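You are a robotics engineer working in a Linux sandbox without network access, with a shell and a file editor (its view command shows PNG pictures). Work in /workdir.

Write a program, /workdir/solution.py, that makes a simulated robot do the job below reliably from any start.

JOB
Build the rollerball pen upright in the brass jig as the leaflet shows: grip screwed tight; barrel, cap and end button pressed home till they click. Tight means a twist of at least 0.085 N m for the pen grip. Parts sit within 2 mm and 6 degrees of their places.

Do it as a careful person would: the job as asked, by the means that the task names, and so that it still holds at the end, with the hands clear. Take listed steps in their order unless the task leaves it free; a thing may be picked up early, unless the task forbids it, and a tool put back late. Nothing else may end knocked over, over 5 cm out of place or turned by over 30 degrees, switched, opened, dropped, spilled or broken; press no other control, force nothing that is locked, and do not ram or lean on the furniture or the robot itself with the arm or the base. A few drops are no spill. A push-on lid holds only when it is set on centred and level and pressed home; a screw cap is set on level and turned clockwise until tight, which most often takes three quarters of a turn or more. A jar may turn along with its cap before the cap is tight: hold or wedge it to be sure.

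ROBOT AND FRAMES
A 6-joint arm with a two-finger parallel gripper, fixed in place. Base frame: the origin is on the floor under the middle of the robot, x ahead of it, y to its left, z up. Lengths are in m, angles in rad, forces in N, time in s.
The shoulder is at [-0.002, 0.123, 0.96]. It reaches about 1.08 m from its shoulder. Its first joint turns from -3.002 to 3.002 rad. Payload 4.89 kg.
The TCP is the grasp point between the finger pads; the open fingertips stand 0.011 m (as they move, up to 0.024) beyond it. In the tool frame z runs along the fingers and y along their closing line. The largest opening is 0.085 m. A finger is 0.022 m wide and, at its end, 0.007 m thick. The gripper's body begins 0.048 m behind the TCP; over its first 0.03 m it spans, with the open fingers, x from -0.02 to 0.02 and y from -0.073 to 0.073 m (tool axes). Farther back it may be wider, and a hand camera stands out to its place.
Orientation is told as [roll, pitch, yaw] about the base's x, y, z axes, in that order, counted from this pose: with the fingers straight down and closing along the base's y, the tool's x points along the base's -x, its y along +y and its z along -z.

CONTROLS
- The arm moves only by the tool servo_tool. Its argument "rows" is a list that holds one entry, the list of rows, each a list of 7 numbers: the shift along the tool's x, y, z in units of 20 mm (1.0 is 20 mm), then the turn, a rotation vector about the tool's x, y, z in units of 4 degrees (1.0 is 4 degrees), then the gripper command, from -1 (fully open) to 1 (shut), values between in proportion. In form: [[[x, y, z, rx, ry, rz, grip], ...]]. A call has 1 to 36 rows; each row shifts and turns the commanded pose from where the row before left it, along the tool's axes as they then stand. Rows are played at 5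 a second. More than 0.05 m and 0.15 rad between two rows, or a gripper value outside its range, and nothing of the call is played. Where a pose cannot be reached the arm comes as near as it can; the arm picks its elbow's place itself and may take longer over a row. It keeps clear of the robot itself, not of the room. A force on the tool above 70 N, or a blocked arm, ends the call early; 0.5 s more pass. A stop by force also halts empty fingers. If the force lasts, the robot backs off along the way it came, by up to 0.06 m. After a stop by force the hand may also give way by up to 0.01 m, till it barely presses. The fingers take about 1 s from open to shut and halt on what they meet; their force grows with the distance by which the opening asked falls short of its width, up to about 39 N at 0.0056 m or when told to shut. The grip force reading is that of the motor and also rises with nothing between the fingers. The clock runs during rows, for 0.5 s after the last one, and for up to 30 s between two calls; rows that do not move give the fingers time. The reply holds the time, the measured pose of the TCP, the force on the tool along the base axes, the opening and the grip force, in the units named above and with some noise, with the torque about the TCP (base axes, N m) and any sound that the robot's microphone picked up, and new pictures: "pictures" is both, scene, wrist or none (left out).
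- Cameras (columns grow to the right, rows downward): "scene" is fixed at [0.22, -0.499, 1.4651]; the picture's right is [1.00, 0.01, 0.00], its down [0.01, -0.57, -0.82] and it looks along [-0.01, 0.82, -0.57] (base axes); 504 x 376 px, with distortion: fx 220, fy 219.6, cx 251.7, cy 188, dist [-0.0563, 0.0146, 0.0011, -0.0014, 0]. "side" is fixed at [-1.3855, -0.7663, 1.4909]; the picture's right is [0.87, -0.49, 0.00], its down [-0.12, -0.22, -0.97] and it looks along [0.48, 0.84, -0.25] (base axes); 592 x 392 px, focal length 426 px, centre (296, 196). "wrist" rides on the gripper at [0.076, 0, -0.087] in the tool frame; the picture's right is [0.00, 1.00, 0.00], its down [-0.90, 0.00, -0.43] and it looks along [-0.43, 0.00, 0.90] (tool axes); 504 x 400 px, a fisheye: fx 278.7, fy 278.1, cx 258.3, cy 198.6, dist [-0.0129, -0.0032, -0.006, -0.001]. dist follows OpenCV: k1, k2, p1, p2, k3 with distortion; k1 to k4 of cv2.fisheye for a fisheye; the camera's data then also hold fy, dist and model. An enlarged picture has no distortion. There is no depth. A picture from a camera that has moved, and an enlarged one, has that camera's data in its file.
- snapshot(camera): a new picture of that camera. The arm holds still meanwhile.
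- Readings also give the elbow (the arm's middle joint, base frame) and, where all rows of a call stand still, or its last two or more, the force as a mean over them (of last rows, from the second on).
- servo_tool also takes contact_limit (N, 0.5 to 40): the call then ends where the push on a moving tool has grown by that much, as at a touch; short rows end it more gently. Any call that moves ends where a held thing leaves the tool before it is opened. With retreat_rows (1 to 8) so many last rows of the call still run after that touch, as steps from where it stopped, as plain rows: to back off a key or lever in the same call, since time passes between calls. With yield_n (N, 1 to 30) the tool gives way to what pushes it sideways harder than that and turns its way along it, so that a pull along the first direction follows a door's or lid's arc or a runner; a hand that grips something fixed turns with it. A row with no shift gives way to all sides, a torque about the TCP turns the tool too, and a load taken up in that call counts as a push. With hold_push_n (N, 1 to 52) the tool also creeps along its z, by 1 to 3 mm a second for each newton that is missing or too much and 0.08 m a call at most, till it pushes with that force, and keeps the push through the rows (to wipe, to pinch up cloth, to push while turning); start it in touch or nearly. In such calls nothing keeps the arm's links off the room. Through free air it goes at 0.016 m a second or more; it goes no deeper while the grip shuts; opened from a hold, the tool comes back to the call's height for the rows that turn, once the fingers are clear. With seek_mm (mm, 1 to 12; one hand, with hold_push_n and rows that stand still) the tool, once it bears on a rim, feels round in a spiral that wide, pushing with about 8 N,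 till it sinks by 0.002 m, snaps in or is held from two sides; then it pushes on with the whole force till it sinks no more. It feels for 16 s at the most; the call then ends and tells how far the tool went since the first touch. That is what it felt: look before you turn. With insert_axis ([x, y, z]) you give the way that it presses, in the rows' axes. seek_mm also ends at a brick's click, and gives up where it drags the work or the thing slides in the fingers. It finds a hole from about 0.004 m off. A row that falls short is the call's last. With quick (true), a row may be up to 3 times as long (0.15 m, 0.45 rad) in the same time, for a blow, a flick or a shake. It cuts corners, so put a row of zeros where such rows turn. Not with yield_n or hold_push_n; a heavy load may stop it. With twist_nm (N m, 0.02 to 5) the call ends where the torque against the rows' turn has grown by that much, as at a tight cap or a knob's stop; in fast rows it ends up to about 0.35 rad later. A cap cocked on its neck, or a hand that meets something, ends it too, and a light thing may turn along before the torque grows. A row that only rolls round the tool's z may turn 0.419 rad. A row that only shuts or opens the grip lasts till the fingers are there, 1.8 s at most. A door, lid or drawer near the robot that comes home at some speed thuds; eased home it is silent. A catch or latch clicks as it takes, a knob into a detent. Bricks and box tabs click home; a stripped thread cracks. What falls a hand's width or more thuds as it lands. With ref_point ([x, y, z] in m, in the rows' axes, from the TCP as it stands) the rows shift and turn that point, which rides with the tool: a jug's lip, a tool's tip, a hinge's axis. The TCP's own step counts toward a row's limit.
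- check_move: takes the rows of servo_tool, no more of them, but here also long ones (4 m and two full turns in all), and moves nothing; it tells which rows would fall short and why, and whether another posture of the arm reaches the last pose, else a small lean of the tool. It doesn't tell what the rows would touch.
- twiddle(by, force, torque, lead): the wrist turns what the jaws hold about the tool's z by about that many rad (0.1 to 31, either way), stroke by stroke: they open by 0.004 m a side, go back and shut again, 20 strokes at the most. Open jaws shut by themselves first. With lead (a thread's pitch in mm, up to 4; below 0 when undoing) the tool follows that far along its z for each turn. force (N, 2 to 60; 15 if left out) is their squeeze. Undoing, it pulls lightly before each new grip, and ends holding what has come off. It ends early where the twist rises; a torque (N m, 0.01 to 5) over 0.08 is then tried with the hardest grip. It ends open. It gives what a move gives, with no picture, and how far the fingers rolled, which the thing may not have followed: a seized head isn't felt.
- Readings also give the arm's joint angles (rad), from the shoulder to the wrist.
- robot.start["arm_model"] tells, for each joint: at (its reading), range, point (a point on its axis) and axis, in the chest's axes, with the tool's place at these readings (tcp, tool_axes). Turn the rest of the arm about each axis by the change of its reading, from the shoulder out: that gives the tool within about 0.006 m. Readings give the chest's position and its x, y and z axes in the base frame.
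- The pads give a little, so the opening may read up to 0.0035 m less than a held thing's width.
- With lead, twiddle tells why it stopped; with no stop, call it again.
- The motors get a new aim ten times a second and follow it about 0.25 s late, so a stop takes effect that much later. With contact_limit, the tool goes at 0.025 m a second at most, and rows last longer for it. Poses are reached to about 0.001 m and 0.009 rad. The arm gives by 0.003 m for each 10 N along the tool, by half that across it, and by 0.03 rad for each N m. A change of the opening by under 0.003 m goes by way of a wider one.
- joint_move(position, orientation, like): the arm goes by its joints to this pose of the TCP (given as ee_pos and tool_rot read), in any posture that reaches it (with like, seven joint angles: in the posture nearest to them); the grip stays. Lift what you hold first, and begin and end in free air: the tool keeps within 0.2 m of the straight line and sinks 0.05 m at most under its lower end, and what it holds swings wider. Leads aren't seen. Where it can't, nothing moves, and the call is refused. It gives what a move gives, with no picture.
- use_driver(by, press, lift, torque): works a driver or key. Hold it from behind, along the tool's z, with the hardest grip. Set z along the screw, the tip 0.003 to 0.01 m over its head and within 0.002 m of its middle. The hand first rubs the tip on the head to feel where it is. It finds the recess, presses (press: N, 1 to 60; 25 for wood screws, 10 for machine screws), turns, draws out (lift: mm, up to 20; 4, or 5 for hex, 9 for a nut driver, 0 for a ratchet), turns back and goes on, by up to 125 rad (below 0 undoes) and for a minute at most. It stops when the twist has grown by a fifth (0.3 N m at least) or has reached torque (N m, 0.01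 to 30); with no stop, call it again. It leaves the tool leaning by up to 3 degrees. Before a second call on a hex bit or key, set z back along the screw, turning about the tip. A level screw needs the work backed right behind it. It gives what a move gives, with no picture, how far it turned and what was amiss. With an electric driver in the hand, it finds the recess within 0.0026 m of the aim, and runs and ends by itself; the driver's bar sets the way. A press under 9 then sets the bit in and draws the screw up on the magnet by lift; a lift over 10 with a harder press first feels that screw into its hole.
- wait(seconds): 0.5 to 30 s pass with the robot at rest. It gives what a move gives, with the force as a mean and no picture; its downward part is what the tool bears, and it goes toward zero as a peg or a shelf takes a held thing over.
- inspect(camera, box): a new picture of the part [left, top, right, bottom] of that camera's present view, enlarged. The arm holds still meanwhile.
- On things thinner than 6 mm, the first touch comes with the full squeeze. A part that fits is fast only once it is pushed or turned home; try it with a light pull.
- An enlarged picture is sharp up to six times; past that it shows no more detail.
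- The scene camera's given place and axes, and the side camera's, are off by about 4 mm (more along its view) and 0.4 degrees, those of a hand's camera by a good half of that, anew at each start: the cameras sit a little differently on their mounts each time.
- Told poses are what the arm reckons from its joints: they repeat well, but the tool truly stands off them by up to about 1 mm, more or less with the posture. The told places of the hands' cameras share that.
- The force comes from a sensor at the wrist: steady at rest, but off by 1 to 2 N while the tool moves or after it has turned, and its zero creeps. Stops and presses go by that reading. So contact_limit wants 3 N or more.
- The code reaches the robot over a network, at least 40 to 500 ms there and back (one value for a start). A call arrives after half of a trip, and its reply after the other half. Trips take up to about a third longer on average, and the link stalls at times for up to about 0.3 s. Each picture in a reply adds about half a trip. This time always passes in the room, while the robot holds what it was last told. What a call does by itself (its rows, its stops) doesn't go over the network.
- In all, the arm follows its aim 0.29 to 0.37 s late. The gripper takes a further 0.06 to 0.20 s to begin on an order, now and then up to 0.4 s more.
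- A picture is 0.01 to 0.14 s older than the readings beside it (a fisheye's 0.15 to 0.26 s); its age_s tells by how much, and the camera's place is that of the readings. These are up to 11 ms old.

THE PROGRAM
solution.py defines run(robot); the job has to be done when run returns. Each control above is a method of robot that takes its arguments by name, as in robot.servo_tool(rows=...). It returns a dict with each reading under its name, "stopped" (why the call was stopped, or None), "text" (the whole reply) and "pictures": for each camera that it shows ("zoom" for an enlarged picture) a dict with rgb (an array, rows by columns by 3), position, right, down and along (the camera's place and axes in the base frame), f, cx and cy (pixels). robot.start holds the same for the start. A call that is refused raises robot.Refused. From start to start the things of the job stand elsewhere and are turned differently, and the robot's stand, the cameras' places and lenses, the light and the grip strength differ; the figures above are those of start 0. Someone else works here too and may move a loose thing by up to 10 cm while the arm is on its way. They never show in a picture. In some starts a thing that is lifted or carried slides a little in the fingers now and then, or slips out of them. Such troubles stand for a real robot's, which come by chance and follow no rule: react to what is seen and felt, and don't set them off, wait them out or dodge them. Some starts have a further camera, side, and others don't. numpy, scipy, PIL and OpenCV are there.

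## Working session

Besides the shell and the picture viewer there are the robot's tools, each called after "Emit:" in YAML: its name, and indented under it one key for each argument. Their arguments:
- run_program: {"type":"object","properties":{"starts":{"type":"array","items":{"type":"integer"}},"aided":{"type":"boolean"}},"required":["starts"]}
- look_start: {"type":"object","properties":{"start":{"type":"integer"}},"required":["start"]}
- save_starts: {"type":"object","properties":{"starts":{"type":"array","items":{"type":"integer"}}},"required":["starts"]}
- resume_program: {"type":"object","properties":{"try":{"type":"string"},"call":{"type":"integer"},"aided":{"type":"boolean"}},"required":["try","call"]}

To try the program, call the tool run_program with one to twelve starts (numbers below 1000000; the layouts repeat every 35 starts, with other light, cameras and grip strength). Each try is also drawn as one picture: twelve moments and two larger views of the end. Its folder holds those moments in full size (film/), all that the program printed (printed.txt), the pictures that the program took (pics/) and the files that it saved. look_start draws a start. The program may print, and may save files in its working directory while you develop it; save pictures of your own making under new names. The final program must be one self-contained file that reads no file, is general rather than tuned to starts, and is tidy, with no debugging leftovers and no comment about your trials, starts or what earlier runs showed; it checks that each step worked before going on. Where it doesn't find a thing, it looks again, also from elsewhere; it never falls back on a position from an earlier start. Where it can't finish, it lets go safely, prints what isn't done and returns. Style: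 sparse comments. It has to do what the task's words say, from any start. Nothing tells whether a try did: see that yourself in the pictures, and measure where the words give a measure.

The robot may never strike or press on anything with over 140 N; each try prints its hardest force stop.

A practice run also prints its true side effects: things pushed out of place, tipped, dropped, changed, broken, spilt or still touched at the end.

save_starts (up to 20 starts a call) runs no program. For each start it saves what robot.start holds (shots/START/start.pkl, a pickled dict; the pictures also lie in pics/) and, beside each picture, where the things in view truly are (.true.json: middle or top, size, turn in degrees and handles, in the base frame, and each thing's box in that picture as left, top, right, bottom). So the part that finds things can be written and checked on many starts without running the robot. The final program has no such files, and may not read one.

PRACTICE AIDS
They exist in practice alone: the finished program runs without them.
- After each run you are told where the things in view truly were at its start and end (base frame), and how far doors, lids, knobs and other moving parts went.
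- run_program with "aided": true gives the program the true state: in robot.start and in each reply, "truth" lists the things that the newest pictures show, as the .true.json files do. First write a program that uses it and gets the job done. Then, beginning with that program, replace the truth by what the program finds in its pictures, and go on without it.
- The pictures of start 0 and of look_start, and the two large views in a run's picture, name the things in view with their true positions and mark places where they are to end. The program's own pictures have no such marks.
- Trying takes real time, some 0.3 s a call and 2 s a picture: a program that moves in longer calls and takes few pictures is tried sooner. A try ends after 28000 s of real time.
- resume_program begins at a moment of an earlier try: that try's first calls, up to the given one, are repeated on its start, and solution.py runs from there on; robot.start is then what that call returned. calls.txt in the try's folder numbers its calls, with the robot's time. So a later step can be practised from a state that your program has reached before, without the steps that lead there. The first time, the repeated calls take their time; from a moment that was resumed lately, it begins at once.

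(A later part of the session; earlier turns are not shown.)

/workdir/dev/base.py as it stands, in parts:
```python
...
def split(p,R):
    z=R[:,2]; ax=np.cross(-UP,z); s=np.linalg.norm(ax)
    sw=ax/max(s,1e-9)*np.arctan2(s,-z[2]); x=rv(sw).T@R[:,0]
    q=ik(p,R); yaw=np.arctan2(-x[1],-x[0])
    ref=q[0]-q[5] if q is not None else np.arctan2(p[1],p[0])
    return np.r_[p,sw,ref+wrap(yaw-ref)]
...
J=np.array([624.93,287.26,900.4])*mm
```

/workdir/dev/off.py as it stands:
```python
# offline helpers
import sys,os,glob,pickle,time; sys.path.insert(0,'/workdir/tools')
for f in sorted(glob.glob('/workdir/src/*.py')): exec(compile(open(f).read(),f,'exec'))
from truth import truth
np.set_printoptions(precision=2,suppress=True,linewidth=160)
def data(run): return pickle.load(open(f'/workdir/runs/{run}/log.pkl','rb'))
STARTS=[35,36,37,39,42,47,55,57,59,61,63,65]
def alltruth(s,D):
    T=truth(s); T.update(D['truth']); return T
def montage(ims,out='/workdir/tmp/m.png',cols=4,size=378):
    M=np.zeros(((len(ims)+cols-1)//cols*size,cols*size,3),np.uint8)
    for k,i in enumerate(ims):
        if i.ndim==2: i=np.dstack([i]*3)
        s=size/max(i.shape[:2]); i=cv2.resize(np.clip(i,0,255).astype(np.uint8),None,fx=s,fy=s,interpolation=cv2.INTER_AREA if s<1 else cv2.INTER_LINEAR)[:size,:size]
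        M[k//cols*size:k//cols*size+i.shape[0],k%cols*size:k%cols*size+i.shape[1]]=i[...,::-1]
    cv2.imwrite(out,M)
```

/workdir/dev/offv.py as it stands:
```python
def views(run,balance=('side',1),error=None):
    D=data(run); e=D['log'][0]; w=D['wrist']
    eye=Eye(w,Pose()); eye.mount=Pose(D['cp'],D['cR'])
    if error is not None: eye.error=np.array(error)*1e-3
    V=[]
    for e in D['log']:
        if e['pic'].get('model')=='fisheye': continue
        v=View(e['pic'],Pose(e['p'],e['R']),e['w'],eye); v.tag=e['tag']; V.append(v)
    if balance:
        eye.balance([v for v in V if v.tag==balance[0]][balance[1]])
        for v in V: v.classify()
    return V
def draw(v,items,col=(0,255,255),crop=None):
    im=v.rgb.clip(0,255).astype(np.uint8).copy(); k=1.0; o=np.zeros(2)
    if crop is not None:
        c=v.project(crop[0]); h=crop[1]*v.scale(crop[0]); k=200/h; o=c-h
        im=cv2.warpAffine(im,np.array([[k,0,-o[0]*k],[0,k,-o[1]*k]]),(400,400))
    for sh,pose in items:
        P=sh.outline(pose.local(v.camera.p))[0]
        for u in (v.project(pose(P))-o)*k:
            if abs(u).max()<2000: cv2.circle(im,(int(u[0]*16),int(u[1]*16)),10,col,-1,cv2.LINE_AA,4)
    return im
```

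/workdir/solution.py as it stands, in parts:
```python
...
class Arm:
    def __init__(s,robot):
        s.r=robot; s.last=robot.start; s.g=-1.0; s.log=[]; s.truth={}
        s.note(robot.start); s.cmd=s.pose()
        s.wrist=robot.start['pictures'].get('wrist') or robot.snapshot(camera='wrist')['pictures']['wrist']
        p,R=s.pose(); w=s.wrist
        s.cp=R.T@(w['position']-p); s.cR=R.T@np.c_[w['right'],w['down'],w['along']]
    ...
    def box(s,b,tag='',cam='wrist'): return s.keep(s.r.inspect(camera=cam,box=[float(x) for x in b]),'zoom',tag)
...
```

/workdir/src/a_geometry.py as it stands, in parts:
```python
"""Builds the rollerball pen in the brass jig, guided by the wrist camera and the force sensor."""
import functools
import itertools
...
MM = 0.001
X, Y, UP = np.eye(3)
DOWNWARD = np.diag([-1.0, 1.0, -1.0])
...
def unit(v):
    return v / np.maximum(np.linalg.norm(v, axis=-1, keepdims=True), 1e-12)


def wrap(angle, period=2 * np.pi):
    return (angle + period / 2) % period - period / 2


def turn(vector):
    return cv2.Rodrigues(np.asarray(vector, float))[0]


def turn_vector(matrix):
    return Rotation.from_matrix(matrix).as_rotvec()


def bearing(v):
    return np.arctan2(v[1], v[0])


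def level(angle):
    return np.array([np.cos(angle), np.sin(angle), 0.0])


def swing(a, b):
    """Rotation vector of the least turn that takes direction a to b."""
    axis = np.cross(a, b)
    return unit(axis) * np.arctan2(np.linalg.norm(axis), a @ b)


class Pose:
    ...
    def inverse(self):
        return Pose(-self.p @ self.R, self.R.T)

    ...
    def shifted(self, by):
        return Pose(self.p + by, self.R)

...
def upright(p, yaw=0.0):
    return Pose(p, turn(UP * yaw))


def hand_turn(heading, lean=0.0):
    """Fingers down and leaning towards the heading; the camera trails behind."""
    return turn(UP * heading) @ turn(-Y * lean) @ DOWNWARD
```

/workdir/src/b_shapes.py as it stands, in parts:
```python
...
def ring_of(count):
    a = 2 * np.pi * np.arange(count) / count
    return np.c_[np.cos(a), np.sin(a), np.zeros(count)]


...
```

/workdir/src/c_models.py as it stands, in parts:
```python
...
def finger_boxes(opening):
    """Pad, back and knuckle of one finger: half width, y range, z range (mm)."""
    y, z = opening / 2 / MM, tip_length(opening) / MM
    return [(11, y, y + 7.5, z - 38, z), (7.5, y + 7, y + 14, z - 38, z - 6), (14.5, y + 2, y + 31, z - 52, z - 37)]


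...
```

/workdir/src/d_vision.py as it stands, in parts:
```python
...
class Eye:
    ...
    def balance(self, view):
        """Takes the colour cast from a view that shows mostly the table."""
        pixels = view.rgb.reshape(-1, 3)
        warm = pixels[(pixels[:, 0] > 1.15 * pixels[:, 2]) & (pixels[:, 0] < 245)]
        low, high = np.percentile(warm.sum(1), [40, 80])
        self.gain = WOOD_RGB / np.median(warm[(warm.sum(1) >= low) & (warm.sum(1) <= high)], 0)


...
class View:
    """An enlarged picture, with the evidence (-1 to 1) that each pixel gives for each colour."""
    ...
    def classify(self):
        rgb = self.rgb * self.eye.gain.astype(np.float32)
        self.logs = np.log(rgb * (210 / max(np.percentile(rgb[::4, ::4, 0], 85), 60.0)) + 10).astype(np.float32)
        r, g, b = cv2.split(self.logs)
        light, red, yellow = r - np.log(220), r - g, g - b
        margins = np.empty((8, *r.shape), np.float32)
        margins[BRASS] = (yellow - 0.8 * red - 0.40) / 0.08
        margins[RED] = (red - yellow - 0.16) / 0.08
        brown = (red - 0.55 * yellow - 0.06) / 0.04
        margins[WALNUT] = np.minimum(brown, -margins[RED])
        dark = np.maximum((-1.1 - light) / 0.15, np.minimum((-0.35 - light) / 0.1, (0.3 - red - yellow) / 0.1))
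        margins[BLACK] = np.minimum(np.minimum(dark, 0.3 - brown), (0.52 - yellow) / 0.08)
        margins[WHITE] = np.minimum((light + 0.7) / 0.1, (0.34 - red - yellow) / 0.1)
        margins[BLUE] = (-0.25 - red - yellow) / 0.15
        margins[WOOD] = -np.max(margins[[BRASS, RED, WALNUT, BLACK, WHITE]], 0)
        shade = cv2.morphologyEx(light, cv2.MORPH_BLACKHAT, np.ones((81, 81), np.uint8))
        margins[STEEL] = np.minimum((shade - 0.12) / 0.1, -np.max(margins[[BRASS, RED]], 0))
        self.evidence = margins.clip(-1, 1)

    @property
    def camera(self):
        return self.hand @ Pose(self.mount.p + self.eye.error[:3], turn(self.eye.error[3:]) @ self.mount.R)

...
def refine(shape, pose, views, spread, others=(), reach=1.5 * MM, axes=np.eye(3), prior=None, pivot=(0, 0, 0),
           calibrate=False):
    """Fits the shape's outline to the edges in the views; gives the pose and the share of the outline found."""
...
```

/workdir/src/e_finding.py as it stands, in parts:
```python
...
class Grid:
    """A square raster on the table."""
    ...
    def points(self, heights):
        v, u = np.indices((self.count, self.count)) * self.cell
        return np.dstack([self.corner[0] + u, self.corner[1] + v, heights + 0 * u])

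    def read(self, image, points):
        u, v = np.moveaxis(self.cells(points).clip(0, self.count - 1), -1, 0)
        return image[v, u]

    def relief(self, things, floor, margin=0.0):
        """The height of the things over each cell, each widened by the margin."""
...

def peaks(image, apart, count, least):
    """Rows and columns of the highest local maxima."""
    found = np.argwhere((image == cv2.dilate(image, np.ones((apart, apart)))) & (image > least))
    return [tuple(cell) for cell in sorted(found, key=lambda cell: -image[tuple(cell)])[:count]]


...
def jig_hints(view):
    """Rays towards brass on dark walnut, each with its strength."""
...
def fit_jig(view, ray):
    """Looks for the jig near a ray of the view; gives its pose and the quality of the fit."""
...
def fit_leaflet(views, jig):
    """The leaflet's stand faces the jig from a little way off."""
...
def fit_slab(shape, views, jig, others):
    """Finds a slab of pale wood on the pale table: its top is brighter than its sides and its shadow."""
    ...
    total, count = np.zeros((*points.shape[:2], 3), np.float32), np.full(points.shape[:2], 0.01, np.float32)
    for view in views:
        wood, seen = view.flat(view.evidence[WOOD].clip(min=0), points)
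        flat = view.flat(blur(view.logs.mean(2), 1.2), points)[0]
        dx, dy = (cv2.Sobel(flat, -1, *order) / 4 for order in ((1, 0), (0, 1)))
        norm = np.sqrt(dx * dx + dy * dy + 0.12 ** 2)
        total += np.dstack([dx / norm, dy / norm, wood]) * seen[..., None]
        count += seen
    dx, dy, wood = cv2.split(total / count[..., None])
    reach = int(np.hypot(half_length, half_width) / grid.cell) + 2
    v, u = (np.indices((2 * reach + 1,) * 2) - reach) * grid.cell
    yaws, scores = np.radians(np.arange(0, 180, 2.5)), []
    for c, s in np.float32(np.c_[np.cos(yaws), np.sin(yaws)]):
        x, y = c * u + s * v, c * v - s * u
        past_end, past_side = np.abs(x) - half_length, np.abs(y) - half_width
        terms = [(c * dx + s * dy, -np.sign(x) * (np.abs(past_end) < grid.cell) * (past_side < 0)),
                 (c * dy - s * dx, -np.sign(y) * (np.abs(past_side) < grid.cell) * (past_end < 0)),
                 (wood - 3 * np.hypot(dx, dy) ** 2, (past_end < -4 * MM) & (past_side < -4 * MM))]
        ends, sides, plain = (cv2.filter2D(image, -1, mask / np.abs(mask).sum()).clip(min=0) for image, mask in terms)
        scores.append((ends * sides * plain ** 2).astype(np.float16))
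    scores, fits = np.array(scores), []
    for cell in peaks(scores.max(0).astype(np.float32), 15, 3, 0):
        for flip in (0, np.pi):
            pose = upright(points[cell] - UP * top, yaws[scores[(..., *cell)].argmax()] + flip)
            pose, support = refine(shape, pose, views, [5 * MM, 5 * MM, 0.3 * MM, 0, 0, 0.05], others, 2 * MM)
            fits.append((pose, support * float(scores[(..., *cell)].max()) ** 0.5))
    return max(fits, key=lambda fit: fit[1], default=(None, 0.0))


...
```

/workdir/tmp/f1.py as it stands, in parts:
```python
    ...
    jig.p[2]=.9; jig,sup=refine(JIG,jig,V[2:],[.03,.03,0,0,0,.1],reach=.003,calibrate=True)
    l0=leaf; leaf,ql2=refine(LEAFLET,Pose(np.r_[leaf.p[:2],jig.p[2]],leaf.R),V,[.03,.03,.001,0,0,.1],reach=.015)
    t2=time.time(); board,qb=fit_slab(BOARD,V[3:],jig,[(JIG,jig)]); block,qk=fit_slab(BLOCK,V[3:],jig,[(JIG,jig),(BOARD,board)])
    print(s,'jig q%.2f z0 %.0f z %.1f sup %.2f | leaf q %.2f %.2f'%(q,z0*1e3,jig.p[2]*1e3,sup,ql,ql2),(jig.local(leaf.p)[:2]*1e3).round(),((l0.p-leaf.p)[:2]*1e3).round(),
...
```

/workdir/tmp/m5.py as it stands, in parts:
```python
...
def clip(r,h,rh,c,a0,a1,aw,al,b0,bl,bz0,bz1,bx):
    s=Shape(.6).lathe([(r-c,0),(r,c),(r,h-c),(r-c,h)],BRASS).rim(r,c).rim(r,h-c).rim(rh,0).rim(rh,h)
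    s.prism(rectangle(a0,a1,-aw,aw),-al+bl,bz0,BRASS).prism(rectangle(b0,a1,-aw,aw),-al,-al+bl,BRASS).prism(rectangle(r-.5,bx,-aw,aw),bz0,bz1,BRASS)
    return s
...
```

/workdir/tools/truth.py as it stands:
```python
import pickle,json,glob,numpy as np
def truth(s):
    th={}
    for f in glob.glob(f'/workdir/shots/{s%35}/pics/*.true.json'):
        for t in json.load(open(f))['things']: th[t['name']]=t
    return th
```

```bash
cd /workdir; python - <<'E'
s=open('src/e_finding.py').read()
s=s.replace("""    dx, dy, wood = cv2.split(total / count[..., None])
""","""    dx, dy, wood = cv2.split(total / count[..., None])
    wood[(grid.relief(others, 0) > 0) | (count < 1)] = -1
""")
open('src/e_finding.py','w').write(s)
s=open('tmp/f1.py').read()
s=s.replace("[(JIG,jig)])","[(JIG,jig),(LEAFLET,leaf),(WALL,leaf)])").replace("[(JIG,jig),(BOARD,board)]","[(JIG,jig),(LEAFLET,leaf),(WALL,leaf),(BOARD,board)]")
s=s.replace("    l0=leaf;","    if s==35: jig=Pose(*pickle.load(open('tmp/jigs.pkl','rb'))[35]); jig.p[2]=.9; eye.error*=0; jig,sup=refine(JIG,jig,V[2:],[.03,.03,0,0,0,.1],reach=.003,calibrate=True)\n    l0=leaf;")
open('tmp/f1.py','w').write(s)
E
python tmp/f1.py | cut -d'|' -f3-
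```

```text
 board 0.22 [-0.8  2.6] 0.0 | block 0.09 [-20.9 291. ] t 1.2 3.9
 board 0.19 [0.2 1.2] -0.5 | block 0.10 [115.3 154. ] t 1.2 4.0
 board 0.20 [-0.7 -1.9] 0.4 | block 0.03 [  2.5 -88.4] t 1.1 4.2
 board 0.28 [-0.2  1.4] 0.3 | block 0.04 [ 23.  143.2] t 1.1 4.1
 board 0.20 [ 1.8 -0. ] 0.1 | block 0.06 [ 175.9 -350.2] t 1.1 4.3
 board 0.12 [-0.1 -4. ] -0.6 | block 0.07 [150.6 218.1] t 1.1 4.2
 board 0.24 [-1.4 -0.8] 0.1 | block 0.08 [ -33.9 -240.2] t 1.1 4.1
 board 0.32 [ 0.4 -1. ] -0.0 | block 0.05 [217.9 183.5] t 1.1 4.1
 board 0.12 [ 0.9 -1.9] 0.1 | block 0.04 [ 19.9 -70.9] t 1.1 4.5
 board 0.27 [ 1.  -0.8] -0.6 | block 0.06 [125.5 185.6] t 1.1 4.2
 board 0.20 [0.6 1.5] 0.1 | block 0.05 [-187.6  -69.5] t 1.1 4.2
 board 0.17 [-1.1  2.4] -0.1 | block 0.07 [139.  216.2] t 1.1 4.1
```

```bash
cd /workdir; python - <<'E'
s=open('src/e_finding.py').read()
a=s.index("        past_end, past_side"); b=s.index("    scores, fits = np.array(scores)")
s=s[:a]+'''        past_end, past_side = np.abs(x) - half_length, np.abs(y) - half_width
        ends, sides = (np.abs(past_end) < grid.cell) & (past_side < 0), (np.abs(past_side) < grid.cell) & (past_end < 0)
        along, across = c * dx + s * dy, c * dy - s * dx
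        score = mean_over(wood, (past_end < 0) & (past_side < 0)).clip(min=0) ** 3
        for way in (-1, 1):
            score *= (mean_over(-way * along, ends & (way * x > 0)) + 0.05).clip(min=0) ** 0.5
            score *= (mean_over(-way * across, sides & (way * y > 0)) + 0.05).clip(min=0) ** 0.5
        scores.append(score.astype(np.float16))
'''+s[b:]
s=s.replace("""def peaks(""","""def mean_over(image, mask):
    return cv2.filter2D(image, -1, mask / mask.sum())


def peaks(""")
open('src/e_finding.py','w').write(s)
E
cat > tmp/f2.py <<'E'
exec(open('dev/off.py').read()); exec(open('dev/offv.py').read())
F=pickle.load(open('tmp/fix.pkl','rb')); ims=[]
_peaks=peaks
def peaks(im,a,n,l):
    P=_peaks(im,a,6,l); g=Grid(jig.p,.45,.002).points(0); print('   ',*['%.3f%s'%(im[c],'*' if np.linalg.norm(g[c][:2]-tc[:2])<.008 else '') for c in P],end=''); return P[:n]
for row,s in enumerate(STARTS):
    f=F[s]; V=views(f'022_start{s}',('jig',0),f['error']*1e3); jig,leaf=Pose(*f['jig']),Pose(*f['leaf'])
    T=alltruth(s,data(f'022_start{s}')); O=[(JIG,jig),(LEAFLET,leaf),(WALL,leaf)]
    tc=np.array(T['peg board']['centre']); b,q=fit_slab(BOARD,V[3:],jig,O); print(' | %.2f'%q,end='')
    tc=np.array(T['trim ring']['centre']); k,q=fit_slab(BLOCK,V[3:],jig,O+[(BOARD,b)]); print(' | %.2f'%q,((k.p-tc)[:2]*1e3).round())
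E
python tmp/f2.py
```

```text
    0.476* 0.142 0.089 0.081 0.076 0.071 | 0.42    0.141* 0.099 0.077 0.076 0.071 0.065 | 0.19 [-0.  5.]
    0.285* 0.073 0.071 0.066 0.066 0.061 | 0.31    0.100* 0.089 0.064 0.060 0.053 0.049 | 0.11 [4. 4.]
    0.377* 0.105 0.099 0.063 0.046 0.046 | 0.31    0.091 0.056 0.031 0.029 0.026 0.026 | 0.05 [-160. -482.]
    0.580* 0.165 0.105 0.074 0.064 0.062 | 0.47    0.168* 0.076 0.075 0.064 0.058 0.052 | 0.21 [2. 2.]
    0.350* 0.202 0.138 0.107 0.096 0.093 | 0.40    0.374* 0.108 0.106 0.104 0.095 0.089 | 0.39 [ 1. -0.]
    0.280* 0.072 0.068 0.055 0.051 0.051 | 0.24    0.107* 0.067 0.054 0.050 0.048 0.043 | 0.17 [ 4. -1.]
    0.498* 0.072 0.070 0.068 0.065 0.062 | 0.45    0.160* 0.078 0.069 0.066 0.052 0.052 | 0.23 [ 3. -1.]
    0.638* 0.127 0.116 0.112 0.094 0.080 | 0.50    0.148* 0.083 0.082 0.075 0.060 0.060 | 0.13 [2. 1.]
    0.280* 0.110 0.067 0.061 0.060 0.055 | 0.27    0.114* 0.104 0.076 0.060 0.057 0.048 | 0.16 [ 4. -1.]
    0.615* 0.098 0.097 0.084 0.076 0.070 | 0.50    0.102 0.066 0.059 0.052 0.051 0.046 | 0.15 [5. 5.]
    0.506* 0.086 0.077 0.069 0.062 0.052 | 0.43    0.106 0.084 0.071 0.061 0.058 0.054 | 0.15 [ 6. -4.]
    0.378* 0.081 0.069 0.055 0.055 0.053 | 0.36    0.083 0.063 0.052 0.051 0.050 0.049 | 0.11 [1. 9.]
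```

```bash
cd /workdir; cat > src/f_arm.py <<'E'


# ---------------------------------------------------------------- the arm

SHOULDER = np.array([0.06, 0.0, 0.96])
UPPER_ARM, FOREARM, WRIST_OFFSET, WRIST_LINK, TOOL_LENGTH = 0.425, 0.392, 0.134, 0.1, 0.242
LINK_RADIUS = 0.06
FULLY_OPEN = 0.085


class Trouble(Exception):
    """A step did not work."""


def dot(a, b):
    return np.sum(a * b, -1, keepdims=True)


def posture(p, R):
    """For arrays of hand poses: which ones are in easy reach, the first and last joint, and points in the links."""
    wrist = p - TOOL_LENGTH * R[..., 2] - SHOULDER
    radius = np.hypot(wrist[..., :1], wrist[..., 1:2]).clip(min=WRIST_OFFSET)
    base = np.arctan2(wrist[..., 1:2], wrist[..., :1]) - np.arcsin(WRIST_OFFSET / radius)
    out = np.cos(base) * X + np.sin(base) * Y
    left = np.cross(UP, out)
    link = unit(np.cross(R[..., 2], left))
    end = wrist - WRIST_LINK * link - WRIST_OFFSET * left
    span = np.linalg.norm(end, axis=-1, keepdims=True)
    bend = np.arccos(((span ** 2 + UPPER_ARM ** 2 - FOREARM ** 2) / (2 * span * UPPER_ARM)).clip(-1, 1))
    pitch = np.arctan2(dot(end, out), end[..., 2:]) - bend
    elbow = UPPER_ARM * (np.sin(pitch) * out + np.cos(pitch) * UP)
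    roll = np.arctan2(-dot(R[..., 0], np.cross(R[..., 2], link)), -dot(R[..., 0], link))
    easy = (span < 0.805) & (radius > 0.22) & (pitch > -0.3) & (np.abs(roll) < 2.9)
    easy &= (np.abs(dot(R[..., 2], left)) < 0.9) & (dot(link, unit(end - elbow)) > -0.3)
    links = [wrist, wrist - WRIST_LINK * link, end + 0.06 * left, end - 0.01 * left]
    links += [end + share * (elbow - end) for share in (0.15, 0.3, 0.5)]
    return easy[..., 0], base[..., 0], roll[..., 0], np.stack(links, -2) + SHOULDER


def chart(pose):
    """Place, lean and heading as numbers that interpolate without winding the wrist through its stop."""
    lean = swing(-UP, pose.axis)
    heading = bearing(-(turn(-lean) @ pose.R)[:, 0])
    _, base, roll, _ = posture(pose.p, pose.R)
    return np.r_[pose.p, lean, base - roll + wrap(heading - base + roll)]


def line(start, goal, step, turn_step):
    """Poses from the start (left out) to the goal."""
    a, b = chart(start), chart(goal)
    count = max(np.linalg.norm((b - a)[:3]) / step, np.linalg.norm((b - a)[3:]) / turn_step, 1)
    charts = np.linspace(a, b, int(np.ceil(count - 1e-6)) + 1)[1:]
    return [Pose(c[:3], turn(c[3:6]) @ hand_turn(c[6])) for c in charts]


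def stack(poses):
    return np.array([pose.p for pose in poses]), np.array([pose.R for pose in poses])


class Arm:
    """Keeps track of the commanded pose (aim) and the measured one."""

    def __init__(self, robot):
        self.robot, self.asked, self.clicked = robot, FULLY_OPEN, False
        self.note(robot.start)
        self.aim = self.pose

    def note(self, reply):
        self.pose = Pose(reply["ee_pos"], Rotation.from_euler("xyz", reply["tool_rot"]).as_matrix() @ DOWNWARD)
        self.opening = reply["grip_width"]
        self.clicked |= any(sound in reply["text"].partition("heard:")[2] for sound in ("snap", "click"))
        return reply["stopped"] if "stopped" in reply else None

    def play(self, poses, **options):
        """Leads the aim through the poses; tells why the arm stopped early, if it did."""
        for first in range(0, len(poses), 36):
            rows = []
            for pose in poses[first:first + 36]:
                step, self.aim = self.aim.inverse() @ pose, pose
                rows.append([*step.p / 0.02, *turn_vector(step.R) / np.radians(4), 1 - 2 * self.asked / FULLY_OPEN])
            stopped = self.note(self.robot.servo_tool(rows=[np.array(rows).tolist()], **options))
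            if stopped:
                self.aim = self.pose
                return stopped
        return None

    def move(self, *goals, step=0.035, turn_step=0.12):
        poses = []
        for start, goal in zip((self.aim, *goals), goals):
            poses += line(start, goal, step, turn_step)
        stopped = self.play(poses + poses[-1:])
        miss = self.aim.inverse() @ self.pose
        if np.linalg.norm(miss.p) > 1.5 * MM or np.linalg.norm(turn_vector(miss.R)) > 0.008:
            self.aim = self.pose
        if stopped or np.linalg.norm(miss.p) > 8 * MM:
            raise Trouble(f"a move ended early ({stopped or 'out of reach'})")

    def rise(self, by, step=8 * MM):
        self.move(self.aim.shifted(UP * by), step=step)

    def descend(self, by, force, step=1 * MM):
        """Goes straight down; tells whether it met something."""
        start = self.aim
        if by > 0 and self.play(line(start, start.shifted(-UP * by), step, 1), contact_limit=force):
            self.aim = Pose([*start.p[:2], self.pose.p[2]], start.R)
            return True
        return False

    def centre(self, held_point, place, tolerance=0.25 * MM):
        """Brings a point of the tool frame over a place. The servo swallows small steps, so it hops."""
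        for _ in range(4):
            miss = (place - self.pose(held_point)) * [1, 1, 0]
            if np.linalg.norm(miss) < tolerance:
                break
            goal = self.aim.shifted(miss)
            self.move(goal.shifted(2 * MM * UP + 1.5 * MM * unit(miss)), goal)

    def grip(self, opening):
        self.asked = min(opening, FULLY_OPEN)
        self.play([self.aim] * 2)


# ---------------------------------------------------------------- keeping clear

def box_points(x, y, z, pitch):
    """Points on the faces of a box with these ranges (mm)."""
    axes = [np.linspace(*span, int(np.ceil((span[1] - span[0]) / pitch)) + 1) for span in (x, y, z)]
    points = np.array(list(itertools.product(*axes)))
    return points[np.any((points == points.min(0)) | (points == points.max(0)), 1)] * MM


@functools.cache
def hand_points(opening_mm):
    """Points on the fingers, and points on the rest of the hand."""
    pad, back, knuckle = finger_boxes(opening_mm * MM)
    y = opening_mm / 2
    finger = np.concatenate([box_points((-x, x), (y0, y1), (z0, z1), 4) for x, y0, y1, z0, z1 in (pad, back)])
    links = np.r_[box_points((-knuckle[0], knuckle[0]), knuckle[1:3], knuckle[3:], 6),
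                  box_points((-20, 20), (y + 2, y + 34), (-48, -27), 7)]
    side = np.r_[finger, links]
    body = [box_points((-20, 20), (-56 - 0.4 * y, 56 + 0.4 * y), (-82, -46), 10),
            box_points((60, 98), (-15, 15), (-112, -60), 10), box_points((-56, -30), (-15, 15), (-105, -60), 10)]
    body += [(ring_of(20) * 42 - UP * z) * MM for z in range(82, 240, 14)]
    return np.r_[side, side * [1, -1, 1]], np.concatenate(body)


class Room:
    """Things as heights over the table; whatever is clear of them is also clear on its way straight up."""

    def __init__(self, things, floor, middle):
        self.things, self.floor, self.middle, self.reliefs = things, floor, middle, {}

    def heights(self, points, margin):
        if margin not in self.reliefs:
            grid = Grid(self.middle, 0.55 + 6 * margin, max(1 * MM, margin / 6))
            self.reliefs[margin] = grid, grid.relief(self.things, self.floor, margin)
        grid, relief = self.reliefs[margin]
        return grid.read(relief, points)

    def sunk(self, points, p, R, margin):
        """For each pose: how far the deepest of its points lies under the heights."""
        placed = points @ R.transpose(0, 2, 1) + p[:, None]
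        return (self.heights(placed, margin) - placed[..., 2]).max(1)

    def lack(self, p, R, opening, margin):
        """For each hand pose: how far it must rise to come clear; below 0 if it is clear."""
        fingers, body = hand_points(round(opening / MM))
        links = posture(p, R)[3]
        arm = (self.heights(links, LINK_RADIUS + 0.01) - links[..., 2]).max(1) + LINK_RADIUS
        return np.max([self.sunk(fingers, p, R, margin), self.sunk(body, p, R, margin + 4 * MM) + 3 * MM, arm], 0)
E
cat > src/g_bench.py <<'E'


# ---------------------------------------------------------------- surveying the bench

TALLEST = 0.14
GAZE = np.array([-np.sin(0.2), 0, np.cos(0.2)])
VIEWING_TURNS = np.array([hand_turn(heading, lean) for heading in np.radians(np.arange(0, 360, 15))
                          for lean in (-0.6, 0, 0.25, 0.5, 0.75)])
ZONES = [(-0.24, 0.02), (-0.12, 0.15), (0, 0), (0.12, 0.15), (0.24, 0.02)]
OUTER_ZONES = [(0.42, 0.0), (0.32, 0.2), (0, 0.26), (-0.32, 0.2), (-0.38, -0.08)]


class Bench:
    """The robot and what it knows of the things before it."""

    def __init__(self, robot):
        self.robot, self.arm = robot, Arm(robot)
        picture = robot.start["pictures"].get("wrist") or robot.snapshot(camera="wrist")["pictures"]["wrist"]
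        self.eye = Eye(picture, self.arm.pose)
        self.fixtures, self.loose, self.built = {}, {}, {}
        self.jig = self.held = self.grasp = None
        self.surveyed = False

    def things(self, *without):
        parts = {**self.loose, **self.built}
        return [*self.fixtures.items(), *((part.shape, pose) for part, pose in parts.items() if part not in without)]

    def room(self, *without):
        return Room(self.things(*without), self.jig.p[2] + (0 if self.surveyed else TALLEST), self.jig.p)

    def travel(self, goal):
        """Goes over all things to the goal, or to the lowest roomy pose above it."""
        arm, room = self.arm, self.room()
        p, R = stack([arm.aim, *line(arm.aim, goal, 8 * MM, 0.035)])
        lack = room.lack(p, R, max(arm.opening, arm.asked), 14 * MM)
        if self.held:
            lack = np.maximum(lack, room.sunk(self.grasp(self.held.rough.skin[:, :3]), p, R, 14 * MM))
        if lack.max() > 0.4:
            raise Trouble("the way is blocked")
        low = np.maximum(p[:, 2], ndimage.maximum_filter1d(p[:, 2] + lack + 12 * MM, 5))
        p[:, 2] = np.minimum(np.maximum.accumulate(low), np.maximum.accumulate(low[::-1])[::-1])
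        stops = [*range(0, len(p) - 1, 3), len(p) - 1]
        arm.move(*(Pose(p[i], R[i]) for i in [0, *stops]), step=0.025 if self.held else 0.035)

    def zoom(self, box):
        picture = self.robot.inspect(camera="wrist", box=[float(edge) for edge in box])["pictures"]["zoom"]
        return View(picture, self.arm.pose, self.arm.opening, self.eye)

    def look(self, point, radius):
        return self.zoom(self.eye.box(self.arm.pose, point, radius))

    def look_around(self, point, radius, distance, count, *without, seen=()):
        """Views of the point from directions that differ from each other and from those already seen."""
        views, room, hiders = [], self.room(), self.room(*without)
        R = np.tile(VIEWING_TURNS, (2, 1, 1))
        distances = distance * np.repeat([1, 1.35], len(VIEWING_TURNS))
        sights = R @ GAZE
        p = point - distances[:, None] * sights - R @ self.eye.mount.p
        easy, _, roll, _ = posture(p, R)
        easy &= room.lack(p, R, self.arm.opening, 30 * MM) < -15 * MM
        rays = point - sights[:, None] * np.arange(0.012, 0.15, 0.004)[:, None]
        hidden = self.surveyed & np.any(hiders.heights(rays, 4 * MM) > rays[..., 2], 1)
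        cost = 0.6 * np.abs(np.arccos(-sights[:, 2]) - 0.45) + 0.5 * hidden + distances / distance
        cost += 0.15 * np.arccos(-R[:, 2, 2])
        while easy.any() and len(views) < count:
            used = [unit(point - view.camera.p) for view in (*seen, *views)]
            apart = np.min([np.full(len(p), 0.85), *(np.arccos((sights @ u).clip(-1, 1)) for u in used)], 0)
            winding = np.abs(roll - posture(self.arm.pose.p, self.arm.pose.R)[2])
            best = np.argmin(np.where(easy, cost - apart + 0.05 * winding + 0.03 * np.abs(roll), np.inf))
            easy[best] = False
            with contextlib.suppress(Trouble):
                self.travel(Pose(p[best], R[best]))
                views.append(self.look(point, radius))
        return views

    def find_jig(self):
        """Looks down from high up, first straight ahead and then to the sides; gives the pictures."""
        arm, (u, _), side = self.arm, self.eye.centre, 0.46 * self.eye.size[0]
        ahead = bearing(arm.pose.p - SHOULDER)
        arm.rise(max(0.0, SHOULDER[2] + 0.37 - arm.pose.p[2]), 0.035)
        for heading in ahead + np.array([0, 0.5, -0.5, 1.2, -1.2]):
            arm.move(Pose(SHOULDER + 0.44 * level(heading) + 0.49 * UP, hand_turn(heading, 0.35)))
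            wide = [self.zoom([left, 0, left + side, side]) for left in (u - side + 8, u - 8)]
            for _, ray in sorted(jig_hints(wide[0]) + jig_hints(wide[1]), key=lambda hint: -hint[0])[:4]:
                view = self.look(wide[0].camera.p + 0.75 * ray, 0.11)
                self.eye.balance(view)
                for each in (*wide, view):
                    each.classify()
                jig, quality = fit_jig(view, ray)
                if quality > 0.25:
                    leaflet, quality = fit_leaflet([*wide, view], jig)
                    if quality > 0.25:
                        self.place_fixtures(jig, leaflet)
                        return wide
        raise Trouble("the jig was not found")

    def place_fixtures(self, jig, leaflet):
        """The jig's x is taken to the right of someone who reads the leaflet."""
        self.jig = upright(jig.p, leaflet.yaw + wrap(jig.yaw - leaflet.yaw, np.pi))
        leaflet = upright([*leaflet.p[:2], jig.p[2]], leaflet.yaw)
        self.fixtures.update({JIG: self.jig, LEAFLET: leaflet, WALL: leaflet})

    def calibrate(self):
        """Measures the jig, and with it the error of the camera's mount, from several sides."""
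        views = self.look_around(self.jig.p + 0.03 * UP, 0.08, 0.3, 2)
        jig, _ = refine(JIG, self.jig, views, [0.03] * 3 + [0, 0, 0.1], reach=0.012)
        views += self.look_around(jig.p + 0.025 * UP, 0.065, 0.26, 3, seen=views)
        for reach in (4 * MM, 1.5 * MM):
            jig, support = refine(JIG, jig, views, [0.03] * 3 + [0, 0, 0.1], reach=reach, calibrate=True)
        if support < 0.35:
            raise Trouble("the jig could not be measured")
        self.place_fixtures(jig, self.fixtures[LEAFLET])

    def scan(self, zones):
        return [view for x, y in zones for view in self.look_around(self.jig([x, -y, 0.02]), 0.16, 0.45, 2)]

    def survey(self):
        wide = self.find_jig()
        self.calibrate()
        views = self.scan(ZONES)
        self.survey_views = views
E
sed -i 's/^import functools/import contextlib\nimport functools/' src/a_geometry.py
cat > dev/log.py <<'E'


# ---- development logging
import pickle, time
LOG = dict(log=[], truth={}, calls=[])
def say(*a):
    with np.printoptions(precision=2, suppress=True, linewidth=200): print(*a, file=open('say.txt', 'a'))
_zoom = Bench.zoom
def zoom(self, box):
    r = self.robot.inspect(camera="wrist", box=[float(e) for e in box]); pic = r["pictures"]["zoom"]
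    import sys; f = sys._getframe(1); names = []
    while f and len(names) < 5: names.append(f.f_code.co_name); f = f.f_back
    tag = [n for n in names if n not in ('look', 'look_around', '<listcomp>', 'wrapped')][0]
    for t in r.get('truth') or []: LOG['truth'].setdefault(t['name'], t)
    LOG['log'].append(dict(tag=tag, pic=pic, p=self.arm.pose.p, R=self.arm.pose.R, w=self.arm.opening, truth=r.get('truth'), rp=r.get('ee_pos'), error=self.eye.error.copy(), gain=self.eye.gain.copy(),
        things={n: (p.p, p.R) for n, p in [*((k.name, v) for k, v in {**self.loose, **self.built}.items()), *((n, self.fixtures[s]) for n, s in dict(jig=JIG, leaflet=LEAFLET, board=BOARD, block=BLOCK).items() if s in self.fixtures)]},
        held=self.held and (self.held.name, self.grasp.p, self.grasp.R)))
    LOG.update(cp=self.eye.mount.p, cR=self.eye.mount.R, wrist={**self.robot.start['pictures']['wrist']} if 'wrist' in self.robot.start['pictures'] else None)
    v = View(pic, self.arm.pose, self.arm.opening, self.eye); v.index = len(LOG['log']) - 1
    return v
Bench.zoom = zoom
def save(): pickle.dump(LOG, open('log.pkl', 'wb'))
E
cat > dev/r1.py <<'E'
def run(robot):
    b = Bench(robot)
    try:
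        b.survey(); print('jig', (b.jig.p*1e3).round(1), 'cal', (b.eye.error*1e3).round(1), len(LOG['log']))
    finally: save()
E
cat src/*.py dev/log.py dev/r1.py > solution.py; python -c "
exec(open('solution.py').read())
import time
print([len(a) for a in hand_points(23)])
p=Pose([0.426, 0.3338, 1.2277],DOWNWARD); print(posture(p.p,p.R))"
```

```text
[1080, 672]
(array(True), array(0.46549259), array(0.46549259), array([[0.426     , 0.3338    , 1.4697    ],
       [0.33663994, 0.2889137 , 1.4697    ],
       [0.36985581, 0.22278725, 1.4697    ],
       [0.40127622, 0.16023521, 1.4697    ],
       [0.34548628, 0.14340214, 1.45698898],
       [0.29418497, 0.11763307, 1.44427795],
       [0.22578322, 0.0832743 , 1.42732992]]))
```

```bash
cd /workdir; python -c "
import pickle; s=pickle.load(open('shots/0/start.pkl','rb')); print(s.keys()); m=s['arm_model']
print(m if not isinstance(m,dict) else {k:(v if k!='joints' else [(j['at'],j['range']) for j in v]) for k,v in m.items()})" | cut -c1-1500
```

```text
dict_keys(['stopped', 'text', 't', 'ee_pos', 'tool_rot', 'contact_force', 'torque', 'grip_width', 'grip_force', 'joint angles', 'elbow', 'chest position', 'chest axes', 'pictures', 'arm_model'])
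{'at': [0.46565, -0.01326, 0.0, 1.36589, 1.35228, 1.57062, 0.46565], 'range': [[-2.96706, 2.96706], [-1.65806, 1.95477], [0.0, 0.0], [0.03491, 2.86234], [-1.15192, 4.76475], [-2.96706, 2.96706], [-3.05433, 3.05433]], 'point': [[0.06, 0.0, 0.0], [-0.002, 0.1233, 0.0], [-0.002, 0.1233, 0.0], [0.0518, 0.0037, 0.425], [0.3938, 0.1756, 0.5098], [0.3367, 0.289, 0.5098], [0.4261, 0.3339, 0.4098]], 'axis': [[0.0, 0.0, 1.0], [-0.449, 0.8935, 0.0], [0.0, 0.0, 0.0], [-0.449, 0.8935, 0.0], [0.449, -0.8935, 0.0], [-0.8935, -0.449, 0.0003], [-0.0003, 0.0001, -1.0]], 'slides': [False, False, False, False, False, False, False], 'tcp': [0.426, 0.3339, 0.2678], 'tool_axes': [[-1.0, 0.0, 0.0003], [0.0, 1.0, 0.0001], [-0.0003, 0.0001, -1.0]]}
```

Emit:
run_program:
  starts: [70,71,77]
  aided: true

```text
start 70: the program ran to its end; ended at 72 s after 35 calls; force stops 0; side effects: none; picture: runs/023_start70/film.png
truly, at the start (base frame, m): ink refill middle [0.136, 0.838, 0.967], turned -68.0 degrees; pocket clip middle [0.272, 0.606, 0.926], turned 84.0 degrees; pen barrel middle [0.092, 0.949, 0.955], turned -68.0 degrees; pen grip middle [0.256, 0.827, 0.927], turned -74.0 degrees; pen cap middle [0.126, 0.695, 0.928], turned 4.0 degrees; end button middle [0.335, 0.588, 0.907], turned 104.0 degrees
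truly, at the end (base frame, m): ink refill middle [0.136, 0.838, 0.967], turned -68.0 degrees; trim ring middle [0.114, 0.893, 0.94], turned -68.0 degrees; pocket clip middle [0.272, 0.606, 0.926], turned 84.0 degrees; pen barrel middle [0.092, 0.949, 0.955], turned -68.0 degrees; pen grip middle [0.256, 0.827, 0.927], turned -74.0 degrees; pen cap middle [0.126, 0.695, 0.928], turned 4.0 degrees; end button middle [0.335, 0.588, 0.907], turned 104.0 degrees; peg board middle [0.244, 0.608, 0.934], turned -89.0 degrees
truly, parts that move: top drawer slides from 0 (shut) to 475 (open) mm: 0 at the start, 0 to 0 on the way, 0 at the end
jig [240.1 794.3 895.6] cal [ 4.   0.1 -1.  -0.9 -3.3  3.1] 18

start 71: the program ran to its end; ended at 85 s after 35 calls; force stops 0; side effects: none; picture: runs/023_start71/film.png
truly, at the start (base frame, m): ink refill middle [0.748, 0.448, 0.967], turned -171.0 degrees; trim ring middle [0.808, 0.457, 0.94], turned -171.0 degrees; pocket clip middle [0.486, 0.101, 0.911], turned -133.0 degrees; pen barrel middle [0.867, 0.466, 0.955], turned -171.0 degrees; pen cap middle [0.454, 0.187, 0.928], turned 141.0 degrees; peg board middle [0.571, 0.142, 0.934], turned -132.0 degrees
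truly, at the end (base frame, m): ink refill middle [0.748, 0.448, 0.967], turned -171.0 degrees; trim ring middle [0.808, 0.457, 0.94], turned -171.0 degrees; pocket clip middle [0.486, 0.101, 0.911], turned -133.0 degrees; pen barrel middle [0.867, 0.466, 0.955], turned -171.0 degrees; pen grip middle [0.7, 0.188, 0.915], turned 5.0 degrees; pen cap middle [0.454, 0.187, 0.928], turned 141.0 degrees; end button middle [0.742, 0.202, 0.907], turned -143.0 degrees; leaflet middle [0.871, 0.074, 1.033], turned -129.0 degrees; peg board middle [0.571, 0.142, 0.934], turned -132.0 degrees
truly, parts that move: top drawer slides from 0 (shut) to 475 (open) mm: 0 at the start, 0 to 0 on the way, 0 at the end
jig [731.7 252.  899.3] cal [ 1.4  0.9 -0.3 -6.4 -2.1 -2.2] 18

start 77: the program ran to its end; ended at 95 s after 36 calls; force stops 0; side effects: none; picture: runs/023_start77/film.png
truly, at the start (base frame, m): ink refill middle [0.586, -0.048, 0.967], turned -113.0 degrees; trim ring middle [0.61, 0.008, 0.94], turned -113.0 degrees; pocket clip middle [0.643, -0.379, 0.925], turned 24.0 degrees; pen barrel middle [0.633, 0.063, 0.955], turned -113.0 degrees; pen grip middle [0.822, -0.072, 0.915], turned -13.0 degrees; pen cap middle [0.638, -0.179, 0.928], turned -56.0 degrees; end button middle [0.711, -0.144, 0.919], turned -155.0 degrees
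truly, at the end (base frame, m): ink refill middle [0.586, -0.048, 0.967], turned -113.0 degrees; trim ring middle [0.61, 0.008, 0.94], turned -113.0 degrees; pocket clip middle [0.643, -0.379, 0.925], turned 24.0 degrees; pen barrel middle [0.633, 0.063, 0.955], turned -113.0 degrees; pen grip middle [0.822, -0.072, 0.915], turned -13.0 degrees; pen cap middle [0.638, -0.179, 0.928], turned -56.0 degrees; end button middle [0.711, -0.144, 0.919], turned -155.0 degrees; leaflet middle [0.952, -0.1, 1.033], turned -91.0 degrees; peg board middle [0.69, -0.334, 0.934], turned -88.0 degrees; pen parts block middle [0.61, 0.008, 0.922], turned -113.0 degrees; top drawer middle [0.725, -0.15, 0.779], slid to 0.0 (shut 0.0, open 0.475)
truly, parts that move: top drawer slides from 0 (shut) to 475 (open) mm: 0 at the start, 0 to 0 on the way, 0 at the end
jig [ 738.6 -156.   901.4] cal [-0.4 -0.8 -0.4 -3.8 -4.8  6.9] 18
```

```bash
cd /workdir; sed -i 's/    easy &= (np.abs(dot(R\[..., 2\], left)) < 0.9) & (dot(link, unit(end - elbow)) > -0.3)/    easy \&= np.abs(dot(R[..., 2], left)) < 0.9/' src/f_arm.py
cat >> dev/offv.py <<'E'
SH={p.name:p.shape for p in PARTS}; SH.update(jig=JIG,leaflet=LEAFLET,board=BOARD,block=BLOCK)
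def load(run,tags=None,only=None):
    D=data(run); eye=Eye(D['log'][0]['pic'],Pose()); eye.mount=Pose(D['cp'],D['cR']); eye.error=D['log'][-1]['error']; eye.gain=D['log'][-1]['gain']; V=[]
    for i,e in enumerate(D['log']):
        if tags and e['tag'] not in tags: continue
        if only is not None and i not in only: continue
        v=View(e['pic'],Pose(e['p'],e['R']),e['w'],eye); v.tag=e['tag']; v.index=i; v.truth={t['name']:t for t in e['truth'] or []}
        v.things={n:Pose(*p) for n,p in e['things'].items()}
        if e['held']: v.things[e['held'][0]]=v.hand@Pose(*e['held'][1:])
        V.append(v)
    return V,D
def overlay(v,things=None,crop=None): return draw(v,[(SH[n],p) for n,p in (things or v.things).items()],crop=crop)
E
cat > tmp/f3.py <<'E'
exec(open('dev/off.py').read()); exec(open('dev/offv.py').read())
V,D=load('023_start70'); J=V[-1].things['jig']; C=[v for v in V if v.tag=='calibrate']
for v in C: print(unit(v.camera.p-J.p),np.linalg.norm(v.camera.p-J.p).round(3),np.degrees(v.hand.yaw).round())
montage([overlay(v,dict(jig=J)) for v in C],cols=3,size=504)
E
python tmp/f3.py
```

```text
[-0.1  -0.39  0.92] 0.328 -105.0
[-0.4   0.01  0.92] 0.328 180.0
[ 0.4  -0.11  0.91] 0.291 -15.0
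[ 0.2  -0.35  0.91] 0.291 -60.0
[-0.29 -0.29  0.91] 0.29 -135.0
```

View /workdir/tmp/m.png

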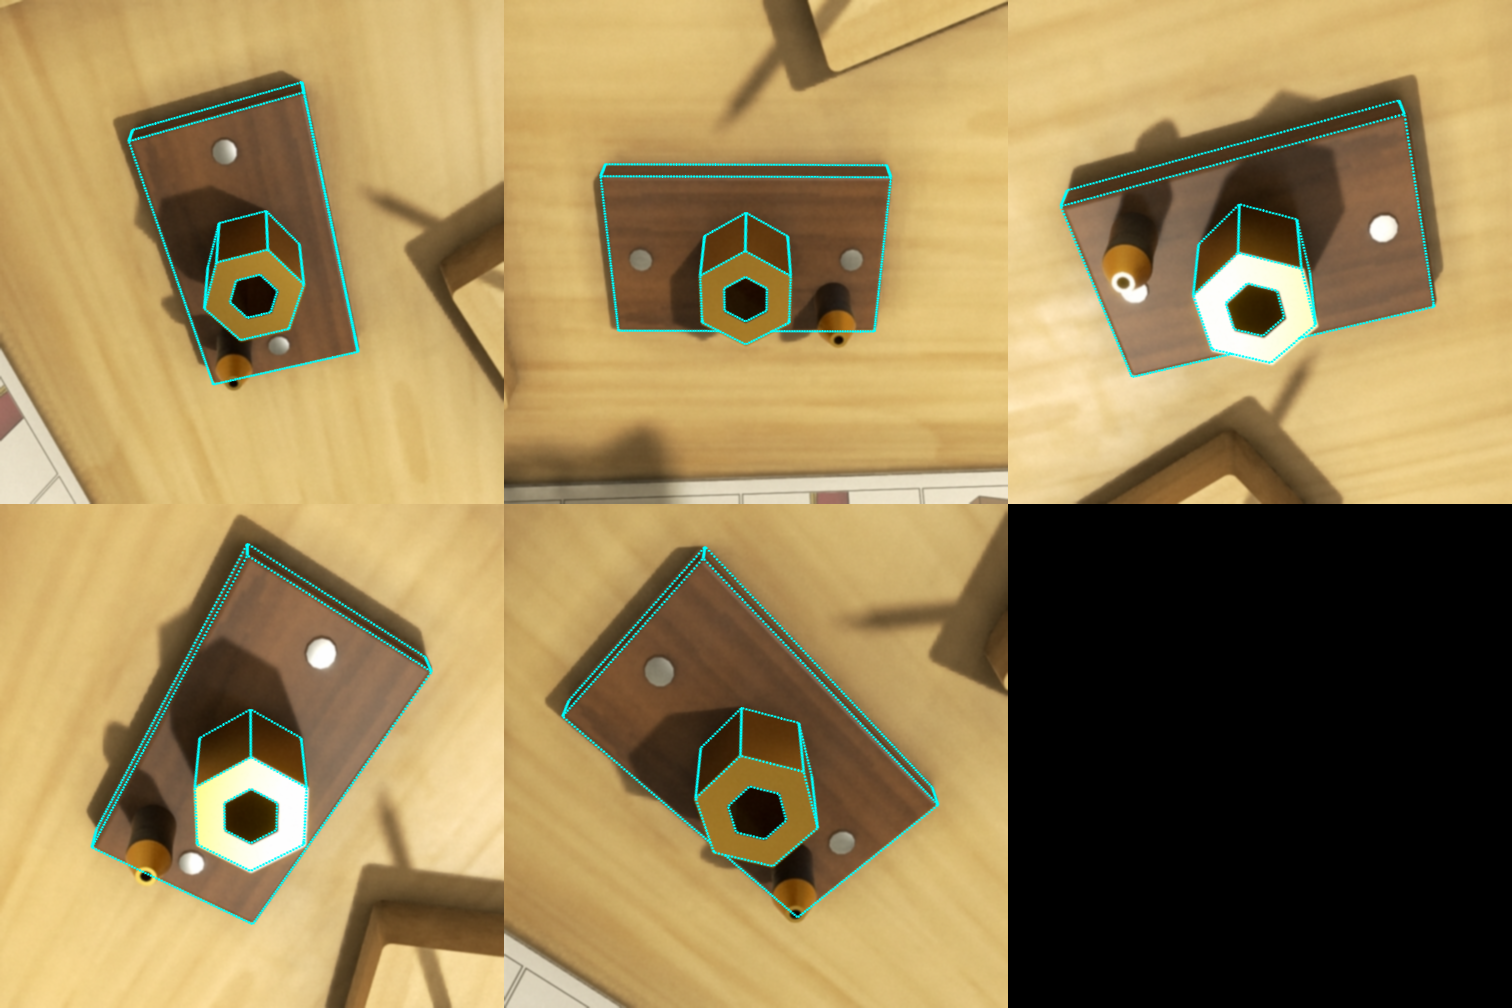

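```bash
cd /workdir; python - <<'E'
s=open('src/g_bench.py').read()
a=s.index("    def look_around"); b=s.index("    def find_jig")
s=s[:a]+'''    def look_anew(self, point, radius, distance, seen, target=None, tilt=0.45, gaze=0.2):
        """A view of the point from a direction not yet seen, best at this tilt and this angle to the fingers."""
        R = np.tile(VIEWING_TURNS, (2, 1, 1))
        farther = np.repeat([1, 1.35], len(VIEWING_TURNS))
        sights = R @ [-np.sin(gaze), 0, np.cos(gaze)]
        p = point - distance * farther[:, None] * sights - R @ self.eye.mount.p
        easy, _, roll, _ = posture(p, R)
        easy &= self.room().lack(p, R, self.arm.opening, 30 * MM) < -15 * MM
        rays = point - sights[:, None] * np.arange(0.012, 0.15, 0.004)[:, None]
        hidden = self.surveyed & np.any(self.room(target).heights(rays, 4 * MM) > rays[..., 2], 1)
        apart = [np.arccos((sights @ unit(point - view.camera.p)).clip(-1, 1)) for view in seen]
        winding = np.abs(roll - posture(self.arm.pose.p, self.arm.pose.R)[2])
        cost = (1.2 * np.abs(np.arccos(-sights[:, 2].clip(-1, 1)) - tilt) - np.min([0.85 + 0 * roll, *apart], 0)
                + farther + 0.5 * hidden + 0.05 * winding + 0.03 * np.abs(roll))
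        for best in np.flatnonzero(easy)[cost[easy].argsort()][:3]:
            with contextlib.suppress(Trouble):
                self.travel(Pose(p[best], R[best]))
                return [self.look(point, radius)]
        return []

    def look_twice(self, point, radius, distance, target=None, tilt=0.45):
        views = self.look_anew(point, radius, distance, [], target, tilt)
        return views + self.look_anew(point, radius, distance, views, target, tilt)

'''+s[b:]
s=s.replace("""GAZE = np.array([-np.sin(0.2), 0, np.cos(0.2)])
""","").replace("(-0.6, 0, 0.25, 0.5, 0.75)","(-0.55, -0.25, 0, 0.25, 0.5, 0.75)")
s=s.replace("self.look_around(self.jig.p + 0.03 * UP, 0.08, 0.3, 2)","self.look_twice(self.jig.p + 0.03 * UP, 0.08, 0.32)")
s=s.replace("""        views += self.look_around(jig.p + 0.025 * UP, 0.065, 0.26, 3, seen=views)
""","""        for distance, tilt, gaze in ((0.28, 0.0, 0.55), (0.33, 0.9, 0.15), (0.33, 0.55, 0.55), (0.33, 0.9, 0.4)):
            views += self.look_anew(jig.p + 0.025 * UP, 0.065, distance, views, tilt=tilt, gaze=gaze)
""")
s=s.replace("self.look_around(self.jig([x, -y, 0.02]), 0.16, 0.45, 2)","self.look_twice(self.jig([x, -y, 0.02]), 0.16, 0.45)")
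open('src/g_bench.py','w').write(s)
s=open('src/d_vision.py').read()
s=s.replace("""        self.evidence = margins.clip(-1, 1)
""","""        glare = self.rgb[..., :2].min(2) > 248
        margins[BRASS][glare] = margins[BRASS][glare].clip(min=0)
        self.evidence = margins.clip(-1, 1)
""")
open('src/d_vision.py','w').write(s)
s=open('dev/log.py').read()
s=s.replace("'look_around'","'look_anew', 'look_twice'").replace("len(names) < 5","len(names) < 7")
open('dev/log.py','w').write(s)
E
cat src/*.py dev/log.py dev/r1.py > solution.py
```

```text
(no output)
```

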